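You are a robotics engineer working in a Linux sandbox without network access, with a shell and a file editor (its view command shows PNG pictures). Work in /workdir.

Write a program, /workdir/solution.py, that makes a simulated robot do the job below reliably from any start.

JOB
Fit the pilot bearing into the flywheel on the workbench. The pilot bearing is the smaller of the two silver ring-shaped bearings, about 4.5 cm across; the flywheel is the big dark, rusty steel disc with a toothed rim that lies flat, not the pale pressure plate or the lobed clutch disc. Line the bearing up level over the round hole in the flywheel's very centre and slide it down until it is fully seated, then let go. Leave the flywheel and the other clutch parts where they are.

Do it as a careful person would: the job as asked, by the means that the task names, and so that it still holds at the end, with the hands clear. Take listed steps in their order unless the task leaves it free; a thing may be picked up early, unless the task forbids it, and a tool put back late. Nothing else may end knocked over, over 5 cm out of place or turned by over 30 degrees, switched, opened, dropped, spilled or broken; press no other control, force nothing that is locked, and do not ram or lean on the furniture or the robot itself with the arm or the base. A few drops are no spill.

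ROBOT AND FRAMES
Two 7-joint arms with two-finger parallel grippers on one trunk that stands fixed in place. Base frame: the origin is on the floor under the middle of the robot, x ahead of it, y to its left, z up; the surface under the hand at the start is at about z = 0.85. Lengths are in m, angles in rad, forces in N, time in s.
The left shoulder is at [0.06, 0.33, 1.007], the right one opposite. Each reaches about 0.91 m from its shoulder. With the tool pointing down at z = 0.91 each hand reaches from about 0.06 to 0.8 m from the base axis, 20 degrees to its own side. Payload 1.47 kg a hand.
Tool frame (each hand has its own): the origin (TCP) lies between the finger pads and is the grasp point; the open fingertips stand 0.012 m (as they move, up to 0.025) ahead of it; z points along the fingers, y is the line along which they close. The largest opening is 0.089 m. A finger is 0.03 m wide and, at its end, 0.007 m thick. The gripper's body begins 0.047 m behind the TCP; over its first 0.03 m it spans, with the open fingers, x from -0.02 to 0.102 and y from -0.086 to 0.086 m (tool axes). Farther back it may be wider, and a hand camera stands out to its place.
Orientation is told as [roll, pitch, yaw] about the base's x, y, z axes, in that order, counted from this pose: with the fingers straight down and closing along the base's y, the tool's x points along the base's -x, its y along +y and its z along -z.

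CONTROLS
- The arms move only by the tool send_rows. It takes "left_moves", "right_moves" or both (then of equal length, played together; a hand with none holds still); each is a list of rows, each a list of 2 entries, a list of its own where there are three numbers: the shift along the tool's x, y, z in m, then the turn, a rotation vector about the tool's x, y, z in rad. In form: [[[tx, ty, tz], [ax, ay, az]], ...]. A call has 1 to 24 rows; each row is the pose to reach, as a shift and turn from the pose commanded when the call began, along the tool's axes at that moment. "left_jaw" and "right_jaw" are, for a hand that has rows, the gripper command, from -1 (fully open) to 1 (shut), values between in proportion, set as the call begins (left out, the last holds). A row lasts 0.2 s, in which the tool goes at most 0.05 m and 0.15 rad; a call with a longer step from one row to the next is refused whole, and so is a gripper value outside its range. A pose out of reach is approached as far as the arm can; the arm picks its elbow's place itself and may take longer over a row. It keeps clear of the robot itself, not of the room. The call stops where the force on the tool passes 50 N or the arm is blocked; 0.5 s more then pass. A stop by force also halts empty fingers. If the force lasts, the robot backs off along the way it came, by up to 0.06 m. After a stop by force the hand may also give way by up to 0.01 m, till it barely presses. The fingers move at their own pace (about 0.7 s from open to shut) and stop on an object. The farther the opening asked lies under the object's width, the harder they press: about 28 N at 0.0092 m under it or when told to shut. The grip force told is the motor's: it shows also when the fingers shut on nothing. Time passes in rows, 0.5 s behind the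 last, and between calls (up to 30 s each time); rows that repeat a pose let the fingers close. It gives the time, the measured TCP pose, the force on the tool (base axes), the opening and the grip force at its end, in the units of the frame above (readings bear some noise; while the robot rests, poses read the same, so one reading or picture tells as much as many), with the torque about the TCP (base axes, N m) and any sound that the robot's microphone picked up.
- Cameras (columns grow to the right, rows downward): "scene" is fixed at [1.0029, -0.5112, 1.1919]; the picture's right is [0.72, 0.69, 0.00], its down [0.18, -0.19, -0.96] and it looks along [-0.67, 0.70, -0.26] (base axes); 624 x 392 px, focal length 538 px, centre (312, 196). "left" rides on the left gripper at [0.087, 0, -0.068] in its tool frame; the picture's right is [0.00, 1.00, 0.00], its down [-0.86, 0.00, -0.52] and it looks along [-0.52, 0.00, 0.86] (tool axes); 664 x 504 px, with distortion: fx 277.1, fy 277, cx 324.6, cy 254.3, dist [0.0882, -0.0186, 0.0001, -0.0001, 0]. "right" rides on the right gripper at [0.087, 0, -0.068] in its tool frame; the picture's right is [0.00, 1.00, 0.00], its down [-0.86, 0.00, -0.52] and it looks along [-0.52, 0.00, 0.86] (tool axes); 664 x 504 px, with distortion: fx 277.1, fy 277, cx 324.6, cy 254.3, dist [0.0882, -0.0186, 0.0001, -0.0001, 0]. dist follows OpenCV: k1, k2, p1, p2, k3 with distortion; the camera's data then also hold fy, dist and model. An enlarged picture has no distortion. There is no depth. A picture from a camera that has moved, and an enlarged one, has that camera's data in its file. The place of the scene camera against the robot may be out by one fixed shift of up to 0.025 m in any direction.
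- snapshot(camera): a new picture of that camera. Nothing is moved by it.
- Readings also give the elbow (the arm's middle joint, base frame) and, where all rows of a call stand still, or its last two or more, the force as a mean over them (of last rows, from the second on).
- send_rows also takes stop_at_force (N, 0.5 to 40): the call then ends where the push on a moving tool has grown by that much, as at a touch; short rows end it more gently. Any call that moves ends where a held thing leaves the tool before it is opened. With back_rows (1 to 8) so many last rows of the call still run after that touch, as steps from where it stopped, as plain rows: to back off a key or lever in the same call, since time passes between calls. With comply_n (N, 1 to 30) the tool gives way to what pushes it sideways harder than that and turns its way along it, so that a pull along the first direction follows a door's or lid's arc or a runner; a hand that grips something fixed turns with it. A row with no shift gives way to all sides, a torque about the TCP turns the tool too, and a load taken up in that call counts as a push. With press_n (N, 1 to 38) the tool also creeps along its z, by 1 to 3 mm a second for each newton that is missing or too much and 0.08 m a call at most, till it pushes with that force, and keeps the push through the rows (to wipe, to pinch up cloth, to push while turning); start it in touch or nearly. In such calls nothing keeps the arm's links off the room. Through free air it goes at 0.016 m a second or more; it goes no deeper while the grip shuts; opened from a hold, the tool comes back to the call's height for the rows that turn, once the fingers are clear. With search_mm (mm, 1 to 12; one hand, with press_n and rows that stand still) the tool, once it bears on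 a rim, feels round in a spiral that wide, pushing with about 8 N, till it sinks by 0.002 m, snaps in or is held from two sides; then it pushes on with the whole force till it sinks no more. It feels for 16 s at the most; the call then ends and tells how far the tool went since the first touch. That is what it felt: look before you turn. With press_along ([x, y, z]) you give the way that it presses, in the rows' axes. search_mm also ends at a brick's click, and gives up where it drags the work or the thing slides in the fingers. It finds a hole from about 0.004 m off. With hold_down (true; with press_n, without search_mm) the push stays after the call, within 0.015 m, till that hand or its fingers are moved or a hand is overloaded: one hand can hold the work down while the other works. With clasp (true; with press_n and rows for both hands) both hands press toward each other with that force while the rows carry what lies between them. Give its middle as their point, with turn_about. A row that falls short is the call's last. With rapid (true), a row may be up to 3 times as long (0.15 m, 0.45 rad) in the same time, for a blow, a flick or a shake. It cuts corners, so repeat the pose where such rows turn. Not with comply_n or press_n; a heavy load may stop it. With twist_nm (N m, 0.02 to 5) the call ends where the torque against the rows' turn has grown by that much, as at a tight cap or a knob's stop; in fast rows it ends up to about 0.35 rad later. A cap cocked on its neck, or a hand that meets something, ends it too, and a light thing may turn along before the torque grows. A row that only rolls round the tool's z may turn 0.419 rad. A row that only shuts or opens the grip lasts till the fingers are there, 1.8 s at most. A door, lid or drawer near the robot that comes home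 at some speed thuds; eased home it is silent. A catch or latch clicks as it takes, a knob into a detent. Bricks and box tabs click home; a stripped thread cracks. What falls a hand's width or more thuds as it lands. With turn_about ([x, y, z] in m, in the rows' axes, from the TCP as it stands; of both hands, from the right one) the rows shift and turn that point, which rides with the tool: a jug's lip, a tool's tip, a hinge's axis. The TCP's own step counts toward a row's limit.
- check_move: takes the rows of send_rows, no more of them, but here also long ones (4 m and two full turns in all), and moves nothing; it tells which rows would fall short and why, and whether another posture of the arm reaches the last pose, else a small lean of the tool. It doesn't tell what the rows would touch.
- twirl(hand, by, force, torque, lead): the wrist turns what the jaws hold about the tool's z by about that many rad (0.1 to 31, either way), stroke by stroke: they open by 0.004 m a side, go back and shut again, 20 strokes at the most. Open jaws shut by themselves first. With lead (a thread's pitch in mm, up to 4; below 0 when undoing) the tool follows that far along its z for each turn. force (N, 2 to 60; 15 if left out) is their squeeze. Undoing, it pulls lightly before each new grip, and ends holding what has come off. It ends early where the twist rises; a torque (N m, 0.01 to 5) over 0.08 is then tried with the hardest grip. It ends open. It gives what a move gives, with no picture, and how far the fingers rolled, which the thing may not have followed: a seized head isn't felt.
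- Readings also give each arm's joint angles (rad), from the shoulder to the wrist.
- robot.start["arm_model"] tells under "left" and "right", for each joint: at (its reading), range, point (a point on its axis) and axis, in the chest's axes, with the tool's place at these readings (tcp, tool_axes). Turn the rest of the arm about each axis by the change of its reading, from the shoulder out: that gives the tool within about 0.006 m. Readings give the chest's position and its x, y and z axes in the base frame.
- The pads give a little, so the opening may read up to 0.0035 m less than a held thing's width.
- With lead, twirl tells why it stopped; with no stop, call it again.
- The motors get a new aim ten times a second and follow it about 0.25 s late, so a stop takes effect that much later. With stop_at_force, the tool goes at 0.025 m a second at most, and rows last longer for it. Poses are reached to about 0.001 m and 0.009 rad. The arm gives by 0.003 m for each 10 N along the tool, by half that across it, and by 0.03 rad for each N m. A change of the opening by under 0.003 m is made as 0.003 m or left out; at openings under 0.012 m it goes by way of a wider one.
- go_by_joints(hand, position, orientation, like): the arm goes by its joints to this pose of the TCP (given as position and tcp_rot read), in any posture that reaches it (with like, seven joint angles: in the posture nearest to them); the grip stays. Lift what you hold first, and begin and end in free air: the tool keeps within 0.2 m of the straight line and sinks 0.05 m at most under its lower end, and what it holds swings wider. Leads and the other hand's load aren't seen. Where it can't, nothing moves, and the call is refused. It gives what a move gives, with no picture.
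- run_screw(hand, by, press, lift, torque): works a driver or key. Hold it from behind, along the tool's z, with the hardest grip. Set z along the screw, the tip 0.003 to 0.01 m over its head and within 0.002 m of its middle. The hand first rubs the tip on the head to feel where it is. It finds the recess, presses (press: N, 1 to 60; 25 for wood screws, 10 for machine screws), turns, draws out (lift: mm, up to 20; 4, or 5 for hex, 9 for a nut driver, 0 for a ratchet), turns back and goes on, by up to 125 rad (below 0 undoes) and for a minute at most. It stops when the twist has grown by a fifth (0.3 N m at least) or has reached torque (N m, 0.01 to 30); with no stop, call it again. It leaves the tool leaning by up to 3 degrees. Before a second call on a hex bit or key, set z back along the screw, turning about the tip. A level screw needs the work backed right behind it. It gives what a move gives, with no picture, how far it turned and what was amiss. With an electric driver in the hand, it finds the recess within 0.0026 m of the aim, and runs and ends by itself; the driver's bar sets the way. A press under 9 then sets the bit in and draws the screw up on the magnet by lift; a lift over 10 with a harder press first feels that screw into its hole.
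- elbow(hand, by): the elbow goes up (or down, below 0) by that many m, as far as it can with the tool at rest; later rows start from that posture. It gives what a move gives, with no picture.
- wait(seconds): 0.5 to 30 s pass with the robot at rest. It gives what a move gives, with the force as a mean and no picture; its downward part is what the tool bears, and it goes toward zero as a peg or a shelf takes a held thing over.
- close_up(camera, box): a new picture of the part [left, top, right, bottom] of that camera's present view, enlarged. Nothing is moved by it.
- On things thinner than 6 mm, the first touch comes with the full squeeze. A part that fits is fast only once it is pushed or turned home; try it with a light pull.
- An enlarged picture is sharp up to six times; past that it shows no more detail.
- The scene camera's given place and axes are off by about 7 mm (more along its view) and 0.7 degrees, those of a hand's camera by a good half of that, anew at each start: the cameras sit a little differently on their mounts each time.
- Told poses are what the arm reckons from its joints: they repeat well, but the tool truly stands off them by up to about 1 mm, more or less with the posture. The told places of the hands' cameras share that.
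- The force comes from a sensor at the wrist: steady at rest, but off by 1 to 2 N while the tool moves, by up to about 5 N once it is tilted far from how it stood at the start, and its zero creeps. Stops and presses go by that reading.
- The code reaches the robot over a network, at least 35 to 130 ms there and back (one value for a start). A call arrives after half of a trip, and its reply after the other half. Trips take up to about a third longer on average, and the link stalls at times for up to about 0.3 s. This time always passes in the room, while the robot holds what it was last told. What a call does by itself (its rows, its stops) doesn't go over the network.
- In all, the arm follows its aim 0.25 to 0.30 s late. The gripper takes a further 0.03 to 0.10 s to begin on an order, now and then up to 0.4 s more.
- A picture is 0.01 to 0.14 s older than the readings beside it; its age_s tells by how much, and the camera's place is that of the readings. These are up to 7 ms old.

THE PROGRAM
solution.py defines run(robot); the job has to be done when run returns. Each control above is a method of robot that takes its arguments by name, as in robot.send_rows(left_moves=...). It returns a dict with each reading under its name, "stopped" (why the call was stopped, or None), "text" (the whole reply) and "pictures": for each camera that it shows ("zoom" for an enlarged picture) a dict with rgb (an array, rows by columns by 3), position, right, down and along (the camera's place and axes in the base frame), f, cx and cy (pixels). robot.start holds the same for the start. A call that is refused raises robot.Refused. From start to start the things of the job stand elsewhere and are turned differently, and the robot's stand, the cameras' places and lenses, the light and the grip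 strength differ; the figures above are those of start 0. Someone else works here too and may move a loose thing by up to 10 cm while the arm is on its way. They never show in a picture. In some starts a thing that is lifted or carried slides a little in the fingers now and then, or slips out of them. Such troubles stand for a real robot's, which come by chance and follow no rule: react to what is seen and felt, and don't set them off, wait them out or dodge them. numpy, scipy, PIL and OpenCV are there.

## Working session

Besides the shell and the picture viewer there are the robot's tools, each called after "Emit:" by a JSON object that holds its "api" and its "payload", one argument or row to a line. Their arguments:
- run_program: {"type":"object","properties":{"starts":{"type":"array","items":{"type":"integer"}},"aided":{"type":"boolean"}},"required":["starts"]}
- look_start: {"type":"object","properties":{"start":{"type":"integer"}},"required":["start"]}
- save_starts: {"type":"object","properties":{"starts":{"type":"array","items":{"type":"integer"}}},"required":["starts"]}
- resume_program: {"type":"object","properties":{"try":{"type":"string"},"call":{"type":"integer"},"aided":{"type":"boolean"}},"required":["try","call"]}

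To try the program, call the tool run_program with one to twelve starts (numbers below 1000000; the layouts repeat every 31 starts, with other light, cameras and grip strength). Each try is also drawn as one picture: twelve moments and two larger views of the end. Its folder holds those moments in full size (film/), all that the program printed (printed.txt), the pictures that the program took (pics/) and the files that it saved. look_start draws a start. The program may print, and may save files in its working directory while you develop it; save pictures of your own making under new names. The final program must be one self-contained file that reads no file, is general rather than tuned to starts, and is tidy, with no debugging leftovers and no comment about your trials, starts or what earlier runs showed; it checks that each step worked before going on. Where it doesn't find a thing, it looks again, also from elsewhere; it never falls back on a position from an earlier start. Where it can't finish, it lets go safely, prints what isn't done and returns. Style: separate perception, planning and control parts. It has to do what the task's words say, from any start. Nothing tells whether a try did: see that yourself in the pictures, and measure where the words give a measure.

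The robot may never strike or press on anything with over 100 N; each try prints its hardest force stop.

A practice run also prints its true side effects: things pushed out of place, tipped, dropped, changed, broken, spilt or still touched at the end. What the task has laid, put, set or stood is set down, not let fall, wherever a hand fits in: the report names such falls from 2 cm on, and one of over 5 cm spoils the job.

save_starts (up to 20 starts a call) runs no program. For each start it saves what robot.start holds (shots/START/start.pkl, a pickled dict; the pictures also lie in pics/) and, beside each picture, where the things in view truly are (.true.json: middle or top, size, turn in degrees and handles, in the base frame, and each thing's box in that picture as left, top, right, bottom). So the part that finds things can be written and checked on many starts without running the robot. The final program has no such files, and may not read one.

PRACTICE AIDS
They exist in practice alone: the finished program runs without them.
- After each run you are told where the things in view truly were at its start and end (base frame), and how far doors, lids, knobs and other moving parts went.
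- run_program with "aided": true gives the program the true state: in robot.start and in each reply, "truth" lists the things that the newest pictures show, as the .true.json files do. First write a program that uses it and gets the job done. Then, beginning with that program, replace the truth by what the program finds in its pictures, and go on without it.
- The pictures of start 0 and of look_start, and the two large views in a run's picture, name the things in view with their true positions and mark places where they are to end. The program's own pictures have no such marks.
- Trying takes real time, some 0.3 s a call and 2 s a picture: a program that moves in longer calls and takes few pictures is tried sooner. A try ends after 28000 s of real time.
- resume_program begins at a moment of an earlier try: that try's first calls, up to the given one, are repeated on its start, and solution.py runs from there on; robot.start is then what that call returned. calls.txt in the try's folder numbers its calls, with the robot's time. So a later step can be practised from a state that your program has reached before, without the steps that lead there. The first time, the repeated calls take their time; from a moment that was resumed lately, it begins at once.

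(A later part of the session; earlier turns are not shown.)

```bash
cd /workdir && sed -n 420,790p solution.py
```

```text
def solve_camera_shift(sightings):
    """From (tool axes, place seen) of one fixed point: how far the camera sits off, in the tool's
    axes, and the largest miss that is left."""
    matrix = np.vstack([np.hstack([np.eye(3), -axes]) for axes, _ in sightings])
    seen = np.concatenate([place for _, place in sightings])
    solution = np.linalg.lstsq(matrix, seen, rcond=None)[0]
    return solution[3:], float(np.abs(matrix @ solution - seen).max())


# --------------------------------------------------------------------------------------------
# Planning
# --------------------------------------------------------------------------------------------

LEANS = np.radians([22, 25, 28, 31, 34])  # the least that reaches is best for the grip
SWINGS = (0.0, 0.5, -0.5, 1.0, -1.0, 1.5, -1.5)  # headings, from the one straight off the shoulder
READY_JOINTS = (0.5, -0.05, 0.0, 2.0, 0.0, 0.7, 0.0)

GRIP_OPENING = 2 * BEARING_RADIUS
LOOSE_OPENING = 0.056

GRIP_HEIGHT = 0.004  # so much of the bearing stays free under the fingers, to go into the bore
GRIP_SETBACK = 0.003  # the fingers' lowest corner lies so far behind the bearing's middle
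STEEP_TILT = 0.5  # a bearing tipped more than this can't be taken by its wall
UPRIGHT_TILT = 0.85  # tipped more than this, it counts as standing on its edge
TRAVEL_Z = BENCH_Z + 0.11  # the fingertips clear all that lies on the bench
CAMERA_SETBACK = 0.053  # with the fingers' corner so far behind a point, the camera is over it


def side_sign(side):
    return 1.0 if side == "left" else -1.0


def other_side(side):
    return "right" if side == "left" else "left"


def finger_corner(opening):
    """The lowest corner of the leaning fingers, in the tool frame: they swing out as they shut."""
    swing = 0.035465 - (FULL_OPENING - opening) / 2
    return np.array([-FINGER_WIDTH / 2, 0.0, np.sqrt(0.055 ** 2 - swing ** 2) - 0.03004])


def leaning_axes(heading, lean):
    """The tool's axes with the fingers pointing down and, by `lean`, toward `heading`."""
    return Rotation.from_euler("ZY", [heading, -lean]).as_matrix() @ np.diag([1.0, -1.0, -1.0])


def hand_pose(side, point, lean, opening=GRIP_OPENING, setback=GRIP_SETBACK, swing=0.0):
    """The pose that puts the fingers' lowest corners `setback` behind `point`, at its height."""
    heading = heading_of(point - SHOULDERS[side]) + swing
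    axes = leaning_axes(heading, lean)
    return Pose(point - setback * horizontal(heading) - axes @ finger_corner(opening), axes)


def drawn_back(pose, rise):
    """The pose moved back along the fingers until it is `rise` higher."""
    return pose.shifted(pose.axes[:, 2] * rise / pose.axes[2, 2])


def within_reach(side, pose, margin):
    return np.linalg.norm(pose.point(WRIST) - SHOULDERS[side]) < ARM_LENGTH - margin


def least_lean(side, places):
    """The least lean at which this arm can work at all the places, or None."""
    for lean in LEANS:
        poses = [hand_pose(side, place + 0.02 * UP, lean) for place in places]
        if all(within_reach(side, pose, 0.012) for pose in poses):
            return lean
    return None


def choose_arm(present, places):
    """The side and the lean to work with at these places, or None; changes arms only to gain."""
    options = [(side, least_lean(side, places)) for side in (present, other_side(present))]
    return min((o for o in options if o[1] is not None), key=lambda o: o[1], default=None)


def parking_pose(side, pose):
    """Out of the other arm's way, with the hand turned as it is."""
    sign = side_sign(side)
    return Pose(np.array([0.30, sign * max(0.5, sign * pose.position[1]), 1.17]), pose.axes)


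def ready_pose(side):
    sign = side_sign(side)
    return Pose(np.array([0.55, sign * 0.12, 1.10]), leaning_axes(-sign * 0.3, np.radians(30)))


def survey_poses(side):
    """Poses from which the camera sees the far part of the bench."""
    for y in side_sign(side) * np.array([0.08, 0.26, -0.08]):
        for x in (0.58, 0.48):
            place = np.array([x, y, 1.07])
            yield Pose(place, leaning_axes(heading_of(place - SHOULDERS[side]), np.radians(40)))


def calibration_poses(side, target, lean):
    """Poses that point at the target from the same distance, rolled and leaned differently."""
    heading = heading_of(target - SHOULDERS[side])
    for more_lean, roll in ((0.45, 0.0), (0.0, -1.0), (0.0, 1.0), (0.0, 0.0)):
        axes = leaning_axes(heading, lean + more_lean)
        pose = Pose(target - 0.1 * axes[:, 2], axes)
        yield pose.turned(roll * axes[:, 2], target)


def lookout_pose(side, place, height):
    """A pose with the camera over the place, or as near to it as the arm reaches."""
    place = at_height(place, BENCH_Z + height)
    pose = hand_pose(side, place, LEANS[0], setback=CAMERA_SETBACK)
    outward = unit(flat(place - SHOULDERS[side]))
    while not within_reach(side, pose, 0.015):
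        pose = pose.shifted(-0.005 * outward)
    return pose


def search_places(last_seen, flywheel):
    """Where to look for the bearing, and from how high: its last place first, then all round."""
    grid = [BENCH_MIDDLE + y * LEFT for y in (0.0, 0.22, -0.22)]
    near_flywheel = [flywheel.centre - 0.08 * AHEAD + y * LEFT for y in (0.0, 0.15, -0.15)]
    return ([(last_seen, 0.11), (last_seen - 0.05 * AHEAD, 0.2), (flywheel.centre, 0.11)]
            + [(place, 0.2) for place in grid + near_flywheel])


def front_of(flywheel):
    """A place on the free strip of the bench, between the robot and the flywheel."""
    return at_height(flywheel.centre, BENCH_Z) - (FLYWHEEL_RADIUS + 0.085) * AHEAD


def on_free_strip(place, flywheel):
    return place[0] < front_of(flywheel)[0] + 0.02


def carry_path(start, flywheel):
    """Places for the bearing's underside from `start` to over the bore, as low as is safe."""
    over_bore = flywheel.centre + 0.023 * UP
    front = front_of(flywheel)
    if flat_distance(start, flywheel.centre) < FLYWHEEL_RADIUS + BEARING_RADIUS:
        return [at_height(start, max(over_bore[2], start[2] + 0.01)), over_bore]
    if start[0] > front[0] + 0.05:
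        high = TRAVEL_Z - 0.015
        return [at_height(start, high), at_height(over_bore, high), over_bore]
    low = 0.025 * UP
    return [start + low, front + low, at_height(front, over_bore[2]) + 0.04 * AHEAD, over_bore]


def return_path(start, flywheel):
    """Places for the bearing's underside from `start` to over a free spot of the bench."""
    front = front_of(flywheel)
    low = 0.025 * UP
    if on_free_strip(start, flywheel):
        return [at_height(start, BENCH_Z) + low]
    high = max(start[2], carry_path(start, flywheel)[1][2], flywheel.centre[2] + 0.033)
    return [at_height(start, high), at_height(front, high), front + low]


def rim_rise(bearing):
    """How far the tilted bearing's rim lies over and under its middle."""
    return BEARING_RADIUS * np.sin(bearing.tilt)


def bore_offset(bearing, flywheel):
    """From the middle of the bore's mouth to the middle of the bearing's underside."""
    return bearing.under(BEARING_HEIGHT) - flywheel.under(HUB_DEPTH)


def is_well_held(bearing, fingertip):
    """Whether the bearing is about level, and enough of it stands out under the fingers."""
    free = (fingertip - bearing.under(BEARING_HEIGHT)) @ bearing.normal
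    return bearing.tilt < 0.14 and 0.003 < free < 0.0075


def dips_into_bore(bearing, flywheel):
    offset = bore_offset(bearing, flywheel)
    dips = np.linalg.norm(flat(offset)) < 0.012 and offset[2] - rim_rise(bearing) < -0.003
    return dips and bearing.tilt < UPRIGHT_TILT


def has_entered(bearing, flywheel):
    """Whether the bearing's underside is inside the bore all round, so that the bore guides it."""
    offset = bore_offset(bearing, flywheel)
    return np.linalg.norm(flat(offset)) < 0.0025 and offset[2] + rim_rise(bearing) < -0.001


def is_seated(bearing, flywheel):
    gap = bore_offset(bearing, flywheel)[2] + BORE_DEPTH
    return has_entered(bearing, flywheel) and gap < 0.002 and bearing.tilt < 0.12


def seated_top(flywheel):
    return flywheel.under(HUB_DEPTH + BORE_DEPTH - BEARING_HEIGHT)


def press_plan(side, bearing, lean):
    """How to press on the bearing in the bore: the pose to begin at, the opening and the force.

    A level bearing is pressed on both sides of its hole; a cocked one firmly on its high side.
    """
    over = bearing.centre + (rim_rise(bearing) + 0.006) * UP
    opening, force = 0.014, 8.0
    if bearing.tilt > 0.1:
        over, opening, force = over - 0.015 * unit(flat(bearing.normal)), 0.004, 20.0
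    return hand_pose(side, over, lean, opening, setback=0.0), opening, force


def drag_plan(side, bearing, flywheel):
    """How to draw the bearing into the open with shut fingers: the pose to go down to, the pull.

    The fingers' corner hooks into its hole. An upright bearing is hooked behind its top instead,
    and pulled along its axis, so that it lies down and doesn't roll.
    """
    middle = bearing.under(BEARING_HEIGHT / 2)
    outward = flat(middle - flywheel.centre)
    if np.linalg.norm(outward) < FLYWHEEL_RADIUS - BEARING_RADIUS / 2:
        pull = (BORE_RADIUS + 0.005) * unit(outward) - outward
    else:
        pull = (front_of(flywheel)[0] - 0.02 - middle[0]) * AHEAD
    if bearing.tilt < UPRIGHT_TILT:
        hook, lean = bearing.centre - 0.012 * UP, min(LEANS[-1] + bearing.tilt, 0.96)
        pull *= min(1.0, 0.06 / np.linalg.norm(pull))
    else:
        pull = np.copysign(0.06, pull @ bearing.normal) * unit(flat(bearing.normal))
        hook, lean = middle + BEARING_RADIUS * (0.6 * UP - unit(pull)), LEANS[-1]
    return hand_pose(side, hook, lean, 0.0), pull


def hover_pose(side, pose, bearing, flywheel, gap):
    """The pose that holds the bearing level and centred, `gap` over the bore's mouth."""
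    underside = bearing.under(BEARING_HEIGHT)
    levelling = np.cross(bearing.normal, UP) if bearing.tilt > 0.02 else np.zeros(3)
    for share in (1.0, 0.75, 0.5, 0.25, 0.0):
        lift = (gap + (1 - share) * rim_rise(bearing)) * UP
        target = pose.turned(share * levelling, underside)
        target = target.shifted(lift - bore_offset(bearing, flywheel))
        if within_reach(side, target, 0.004):
            break
    return target


# --------------------------------------------------------------------------------------------
# Control
# --------------------------------------------------------------------------------------------

ZERO_AXES = np.diag([-1.0, 1.0, -1.0])  # the tool's axes where its orientation reads zero
MOST_ROWS = 24
STILL = [[0.0, 0.0, 0.0], [0.0, 0.0, 0.0]]


class NotDone(Exception):
    """The job can't be finished; the text tells why."""


class Hand:
    """One arm, with its gripper, its camera and its latest readings."""

    def __init__(self, robot, side):
        self.robot, self.side = robot, side
        self._read(robot.start)
        self._first_view, self._first_pose = View(robot.start["pictures"][side]), self.pose
        self.camera_shift = np.zeros(3)  # from its told to its true place, in the tool's axes
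        self.calibrated = False

    def _read(self, reply):
        turn = Rotation.from_euler("xyz", reply[f"{self.side}_tcp_rot"]).as_matrix()
        self.pose = Pose(np.array(reply[f"{self.side}_position"], float), turn @ ZERO_AXES)
        self.opening = reply[f"{self.side}_opening"]
        self.stopped = reply.get("stopped")

    def _send(self, rows, **options):
        self._read(self.robot.send_rows(**{f"{self.side}_moves": rows}, **options))

    def _step_to(self, target):
        turn = Rotation.from_matrix(self.pose.axes.T @ target.axes).as_rotvec()
        return self.pose.local(target.position), turn

    @property
    def fingertip(self):
        return self.pose.point(finger_corner(self.opening))

    @property
    def holds_bearing(self):
        return abs(self.opening - GRIP_OPENING) < 0.005

    def look(self):
        picture = self.robot.snapshot(camera=self.side)["pictures"][self.side]
        return View(picture, self.pose.axes @ self.camera_shift)

    def look_at(self, point, radius):
        """An enlarged view of what lies within `radius` of the point."""
        view = self._first_view
        seen = self._first_pose.point(self.pose.local(point) - self.camera_shift)
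        depth = max((seen - view.position) @ view.axes[2], 0.05)
        half = np.minimum(view.size / view.size[1] * view.focal[0] * radius / depth, view.size / 2)
        middle = np.clip(view.project(seen), half, view.size - half)
        box = [int(edge) for edge in (*(middle - half), *(middle + half))]
        picture = self.robot.close_up(camera=self.side, box=box)["pictures"]["zoom"]
        return View(picture, self.pose.axes @ self.camera_shift)

    def can_reach(self, poses):
        rows = [[part.tolist() for part in self._step_to(pose)] for pose in poses]
        return "fall short" not in self.robot.check_move(**{f"{self.side}_moves": rows})["text"]

    def move(self, target, step=0.035, **options):
        """Goes straight to the pose, `step` a row. False if something stopped it."""
        for _ in range(12):
            shift, turn = self._step_to(target)
            count = int(max(np.linalg.norm(shift) / step, np.linalg.norm(turn) / 0.12)) + 1
            rows = [[(shift * k / count).tolist(), (turn * k / count).tolist()]
                    for k in [*range(1, count + 1), count]]
            self._send(rows[:MOST_ROWS], **options)
            if self.stopped or count <= MOST_ROWS:
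                break
        return not self.stopped

    def go(self, target):
        """Goes straight to the pose through what should be free air."""
        if not self.move(target):
            raise NotDone(f"the {self.side} arm was stopped on its way")

    def settle(self, target, sideways, upward):
        """Goes to the pose, and aims again while the readings show it off by more than that."""
        for _ in range(6):
            arrived = self.move(target, step=0.01)
            miss = self.pose.position - target.position
            if not arrived or (np.linalg.norm(flat(miss)) < sideways and abs(miss[2]) < upward):
                break

    def feel(self, target, step=0.002, force=3.0):
        """Goes gently toward the pose. True if it touched something on the way."""
        return not self.move(target, step, stop_at_force=force)

    def rise_to(self, z):
        """Draws the fingers out straight up, then back along themselves, to that height."""
        if self.fingertip[2] < z - 0.005:
            self.move(self.pose.shifted(min(z - self.fingertip[2], 0.025) * UP), step=0.015)
        if self.fingertip[2] < z - 0.005:
            self.move(drawn_back(self.pose, z - self.fingertip[2]))

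    def travel(self, target):
        """Goes to a high pose over all that lies on the bench."""
        self.rise_to(TRAVEL_Z)
        self.go(target)

    def swing_to(self, target):
        """Goes to the pose by its joints, into the posture that the arm works in."""
        turn = Rotation.from_matrix(target.axes @ ZERO_AXES).as_euler("xyz")
        self._read(self.robot.go_by_joints(hand=self.side, position=target.position.tolist(),
                                           orientation=turn.tolist(), like=list(READY_JOINTS)))

    def set_opening(self, opening):
        jaw = float(np.clip(1 - 2 * opening / FULL_OPENING, -1.0, 1.0))
        self._send([STILL] * 4, **{f"{self.side}_jaw": jaw})

    def pause(self):
        self._read(self.robot.wait(seconds=1.0))

    def press_down(self, force, pull=(0.0, 0.0, 0.0), count=10, **options):
        """Keeps pressing down for `count` rows, and meanwhile goes sideways by `pull`."""
        shift, down = self.pose.axes.T @ pull, self.pose.axes.T @ -UP
        rows = [[(shift * k / count).tolist(), [0.0, 0.0, 0.0]] for k in range(1, count + 1)]
        self._send(rows, press_n=force, press_along=down.tolist(), **options)

    def search_down(self):
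        """Feels round, pressing lightly, until what the fingers hold sinks in."""
        self.press_down(4.0, count=3, search_mm=3)


# --------------------------------------------------------------------------------------------
# The job
# --------------------------------------------------------------------------------------------
```

```bash
cd /workdir && sed -n 790,1106p solution.py
```

```text
# --------------------------------------------------------------------------------------------

MOST_ROUNDS = 24


class Job:
    """The steps of the job, and what is known about the parts."""

    def __init__(self, robot):
        self.robot = robot
        self.hands = {side: Hand(robot, side) for side in SHOULDERS}
        self.hand = None
        self.lean = LEANS[0]
        self.flywheel = None
        self.last_seen = None  # where the bearing was last
        self.held = None  # the bearing in the tool frame, while the fingers hold it
        self.blocked = 0  # how often in a row the fingers couldn't get at the bearing
        self.hemmed_in = False  # whether that happened last, so that it needs more room
        self.flywheel_missed = False  # whether the last look didn't find it in its place

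    def do(self):
        """Takes the step that the bearing's place calls for, until it is seen and felt seated."""
        views = [View(self.robot.start["pictures"][side]) for side in self.hands]
        guesses = level_candidates(views, BENCH_MIDDLE, 0.45, 1)
        self.last_seen = guesses[0].centre if guesses else BENCH_MIDDLE
        self.deploy("left" if self.last_seen[1] > 0 else "right")
        self.get_ready()
        bearing = None
        for _ in range(MOST_ROUNDS):
            if self.flywheel_missed:
                self.find_flywheel()
            bearing = bearing or self.find_bearing()
            if dips_into_bore(bearing, self.flywheel):
                pressed = self.press_home(bearing)
                bearing = self.inspect_bore()
                if pressed and bearing and is_seated(bearing, self.flywheel):
                    return
            elif self.hemmed_in or bearing.tilt > STEEP_TILT:
                self.drag_clear(bearing)
                bearing = None
            elif self.get_ready() and self.pick_up(bearing) and self.carry() and self.insert():
                self.let_go()
                bearing = self.inspect_bore()
            else:
                self.empty_hand()
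                bearing = None
        raise NotDone("it would not go in")

    # Getting ready

    def deploy(self, side):
        """Parks the other arm, brings this one out and finds the flywheel with its camera."""
        idle, self.hand = self.hands[other_side(side)], self.hands[side]
        idle.rise_to(1.14)
        idle.go(parking_pose(idle.side, idle.pose))
        self.hand.go(Pose(at_height(self.hand.pose.position, 1.16), self.hand.pose.axes))
        self.hand.swing_to(ready_pose(side))
        self.find_flywheel()

    def get_ready(self):
        """Chooses arm and lean for where the things lie. False if that changed the arm."""
        choice = (choose_arm(self.hand.side, [self.flywheel.centre, self.last_seen])
                  or choose_arm(self.hand.side, [self.flywheel.centre]))
        if choice is None:
            raise NotDone("neither arm reaches the flywheel")
        side, self.lean = choice
        same_arm = side == self.hand.side
        if not same_arm:
            self.deploy(side)
        if not self.hand.calibrated:
            self.calibrate_camera()
        return same_arm

    def calibrate_camera(self):
        """Learns where the hand's camera truly sits, by looking at the flywheel from four sides."""
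        hand = self.hand
        for _ in range(2):
            sightings = []
            for pose in calibration_poses(hand.side, self.flywheel.centre, self.lean):
                hand.go(pose)
                view = hand.look_at(self.flywheel.centre, 0.085)
                lip = measure_flywheel(view, self.flywheel.centre)
                if lip:
                    sightings.append((hand.pose.axes, lip.centre))
            if len(sightings) == 4:
                shift, miss = solve_camera_shift(sightings)
                if miss < 0.002:
                    hand.camera_shift += shift
                    self.flywheel = Disc(sightings[-1][1] + hand.pose.axes @ shift, UP)
                    break
            self.find_flywheel()
        hand.calibrated = True

    # Looking

    def find_flywheel(self):
        for pose in survey_poses(self.hand.side):
            self.hand.travel(pose)
            self.flywheel = detect_flywheel(self.hand.look(), pose.position + 0.1 * AHEAD)
            if self.flywheel:
                self.flywheel_missed = False
                return
        raise NotDone("the flywheel wasn't found")

    def find_bearing(self):
        hand = self.hand
        for place, height in search_places(self.last_seen, self.flywheel):
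            hand.travel(lookout_pose(hand.side, place, height))
            if hand.opening < 0.08:
                hand.set_opening(FULL_OPENING)
            for guess in bearing_candidates(hand.look(), place):
                bearing = self.see_bearing(guess)
                if bearing:
                    return bearing
        raise NotDone("it wasn't found")

    def see_bearing(self, guess, reach=0.012):
        """The bearing, from a close look at where it should be; None if it isn't there."""
        view = self.hand.look_at(guess.centre, BEARING_RADIUS + reach + 0.006)
        bearing = measure_bearing(view, guess, reach)
        if bearing is None or not -0.005 < bearing.centre[2] - BENCH_Z < 0.13:
            return None
        self.last_seen = bearing.centre
        return bearing

    def see_held(self):
        """The bearing in the fingers; None if they don't hold it any more."""
        pose = self.hand.pose
        guess = Disc(pose.point(self.held.centre), pose.axes @ self.held.normal)
        self.last_seen = guess.centre
        bearing = self.see_bearing(guess, 0.006) if self.hand.holds_bearing else None
        if bearing:
            self.held = Disc(pose.local(bearing.centre), pose.axes.T @ bearing.normal)
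        return bearing

    def see_flywheel(self):
        """Measures the flywheel anew from where the hand is. False if it isn't there."""
        lip = measure_flywheel(self.hand.look_at(self.flywheel.centre, 0.08), self.flywheel.centre)
        self.flywheel, self.flywheel_missed = lip or self.flywheel, lip is None
        return lip is not None

    def inspect_bore(self):
        """Looks straight into the bore; gives the bearing if it is in or on it."""
        hand = self.hand
        place = self.flywheel.centre + 0.035 * UP
        hand.rise_to(place[2] - 0.012)
        hand.go(hand_pose(hand.side, place, self.lean, setback=CAMERA_SETBACK))
        self.see_flywheel()
        return self.see_bearing(Disc(self.flywheel.under(HUB_DEPTH), UP))

    # Handling

    def pick_up(self, bearing):
        """Takes the bearing by the upper part of its wall. False if the fingers didn't get it."""
        hand = self.hand
        swing = self.free_swing(bearing)

        def pose_at(height, opening=LOOSE_OPENING):
            point = at_height(bearing.under(BEARING_HEIGHT / 2), height)
            return hand_pose(hand.side, point, self.lean, opening, swing=swing)

        def give_up():
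            self.blocked, self.hemmed_in = self.blocked + 1, True
            return False

        near = pose_at(bearing.centre[2] + rim_rise(bearing) + 0.012)
        hand.travel(drawn_back(near, max(0.02, TRAVEL_Z - bearing.centre[2] - 0.012)))
        hand.set_opening(LOOSE_OPENING)
        if hand.feel(near, step=0.005, force=4.0):
            return give_up()
        bearing = self.see_bearing(bearing)
        if bearing is None:
            return False
        underside = bearing.under(BEARING_HEIGHT)[2]
        hand.move(pose_at(hand.fingertip[2]))
        touched = hand.feel(pose_at(underside - 0.008))
        floor = hand.fingertip[2]
        on_bench = touched and on_free_strip(bearing.centre, self.flywheel)
        if on_bench and abs(floor - underside) < 0.004:
            hand.camera_shift[2] += (floor - underside) / hand.pose.axes[2, 2]
            bearing, underside = Disc(at_height(bearing.centre, floor + BEARING_HEIGHT), UP), floor
        if floor > underside + GRIP_HEIGHT + 0.001:
            return give_up()
        self.blocked = 0
        bearing = self.see_bearing(bearing, 0.007)
        if bearing is None:
            return False
        hand.settle(pose_at(max(underside + GRIP_HEIGHT, floor + 0.001), GRIP_OPENING),
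                    sideways=0.001, upward=0.0004)
        hand.set_opening(0.0)
        self.held = Disc(hand.pose.local(bearing.centre), hand.pose.axes.T @ bearing.normal)
        bearing = self.see_held()
        return bearing is not None and is_well_held(bearing, hand.fingertip)

    def drag_clear(self, bearing):
        """Draws a bearing that is hemmed in or tipped up to where it lies flat and free."""
        hand = self.hand
        low, pull = drag_plan(hand.side, bearing, self.flywheel)
        hand.travel(low.shifted(max(0.06, TRAVEL_Z - bearing.centre[2]) * UP))
        hand.set_opening(0.0)
        if hand.feel(low, step=0.003):
            hand.press_down(5.0, pull, count=20)
        else:
            hand.feel(low.shifted(pull), step=0.004, force=5.0)
        self.last_seen, self.hemmed_in = hand.fingertip, False

    def free_swing(self, bearing):
        """A heading from which the arm reaches the bearing; another one after each blocked try."""
        hand = self.hand
        poses = {swing: hand_pose(hand.side, bearing.under(BEARING_HEIGHT), self.lean, swing=swing)
                 for swing in np.roll(SWINGS, -self.blocked)}
        for swing, pose in poses.items():
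            if hand.can_reach([drawn_back(pose, 0.1), pose]):
                return swing
        raise NotDone("it lies out of reach")

    def carry_along(self, path):
        """Takes the bearing's underside along these places. False if it left the fingers."""
        hand = self.hand
        lift = path[0] - hand.pose.point(self.held.under(BEARING_HEIGHT))
        poses = [hand.pose.shifted(lift[2] * UP)]
        poses += [hand_pose(hand.side, place + GRIP_HEIGHT * UP, self.lean) for place in path[1:]]
        for pose in poses:
            arrived = hand.move(pose, step=0.02)
            self.last_seen = hand.fingertip
            if not (arrived and hand.holds_bearing):
                return False
        return True

    def carry(self):
        start = self.hand.pose.point(self.held.under(BEARING_HEIGHT))
        return self.carry_along(carry_path(start, self.flywheel))

    def line_up(self):
        """Holds the bearing level and centred just over the bore. False if that can't be done."""
        hand = self.hand
        for _ in range(4):
            bearing = self.see_held()
            if bearing is None or not self.see_flywheel():
                return False
            offset = bore_offset(bearing, self.flywheel)
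            if np.linalg.norm(flat(offset)) < 0.0004 and offset[2] < 0.006:
                break
            hand.settle(hover_pose(hand.side, hand.pose, bearing, self.flywheel, 0.0025),
                        sideways=0.00035, upward=0.001)
        return True

    def insert(self):
        """Leads the bearing into the bore as far as the fingers can. True once the bore has it."""
        hand = self.hand

        def entered():
            bearing = self.see_held()
            return bearing and self.see_flywheel() and has_entered(bearing, self.flywheel)

        for attempt in range(6):
            if not self.line_up():
                return False
            hand.feel(hand.pose.shifted(-0.02 * UP), step=0.001, force=2.5)
            if entered():
                return True
            if attempt >= 3 and hand.holds_bearing:
                hand.search_down()
                if entered():
                    return True
            hand.move(hand.pose.shifted(0.004 * UP))
        return False

    def let_go(self):
        self.hand.set_opening(LOOSE_OPENING)
        self.held = None

    def press_home(self, bearing):
        """Presses on the bearing in the bore. True if the fingertips came down to its seat."""
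        hand = self.hand
        begin, opening, force = press_plan(hand.side, bearing, self.lean)
        hand.set_opening(opening)
        hand.go(begin.shifted(0.025 * UP))
        touched = hand.feel(begin, step=0.005) or hand.feel(begin.shifted(-0.035 * UP), force=4.0)
        if touched:
            hand.press_down(force)
        gap = hand.fingertip[2] - seated_top(self.flywheel)[2]
        hand.rise_to(self.flywheel.centre[2] + 0.025)
        hand.set_opening(LOOSE_OPENING)
        return touched and gap < 0.003

    def empty_hand(self):
        """If the fingers still hold the bearing, lays it down on the bench before the flywheel."""
        hand = self.hand
        if self.held is None:
            return
        hand.pause()
        if hand.holds_bearing:
            start = hand.pose.point(self.held.under(BEARING_HEIGHT))
            if self.carry_along(return_path(start, self.flywheel)):
                hand.feel(hand.pose.shifted(-0.04 * UP), step=0.002)
                self.last_seen = hand.fingertip
        self.let_go()

    def withdraw(self):
        if self.hand is not None:
            self.empty_hand()
            self.hand.travel(ready_pose(self.hand.side))
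            self.hand.set_opening(FULL_OPENING)


def run(robot):
    job = Job(robot)
    try:
        job.do()
        print("The pilot bearing is seated in the flywheel.")
    except (NotDone, robot.Refused) as trouble:
        print(f"Not done: the pilot bearing isn't seated in the flywheel ({trouble}).")
    try:
        job.withdraw()
    except (NotDone, robot.Refused) as trouble:
        print(f"Not done: the hand isn't clear of the work ({trouble}).")
```

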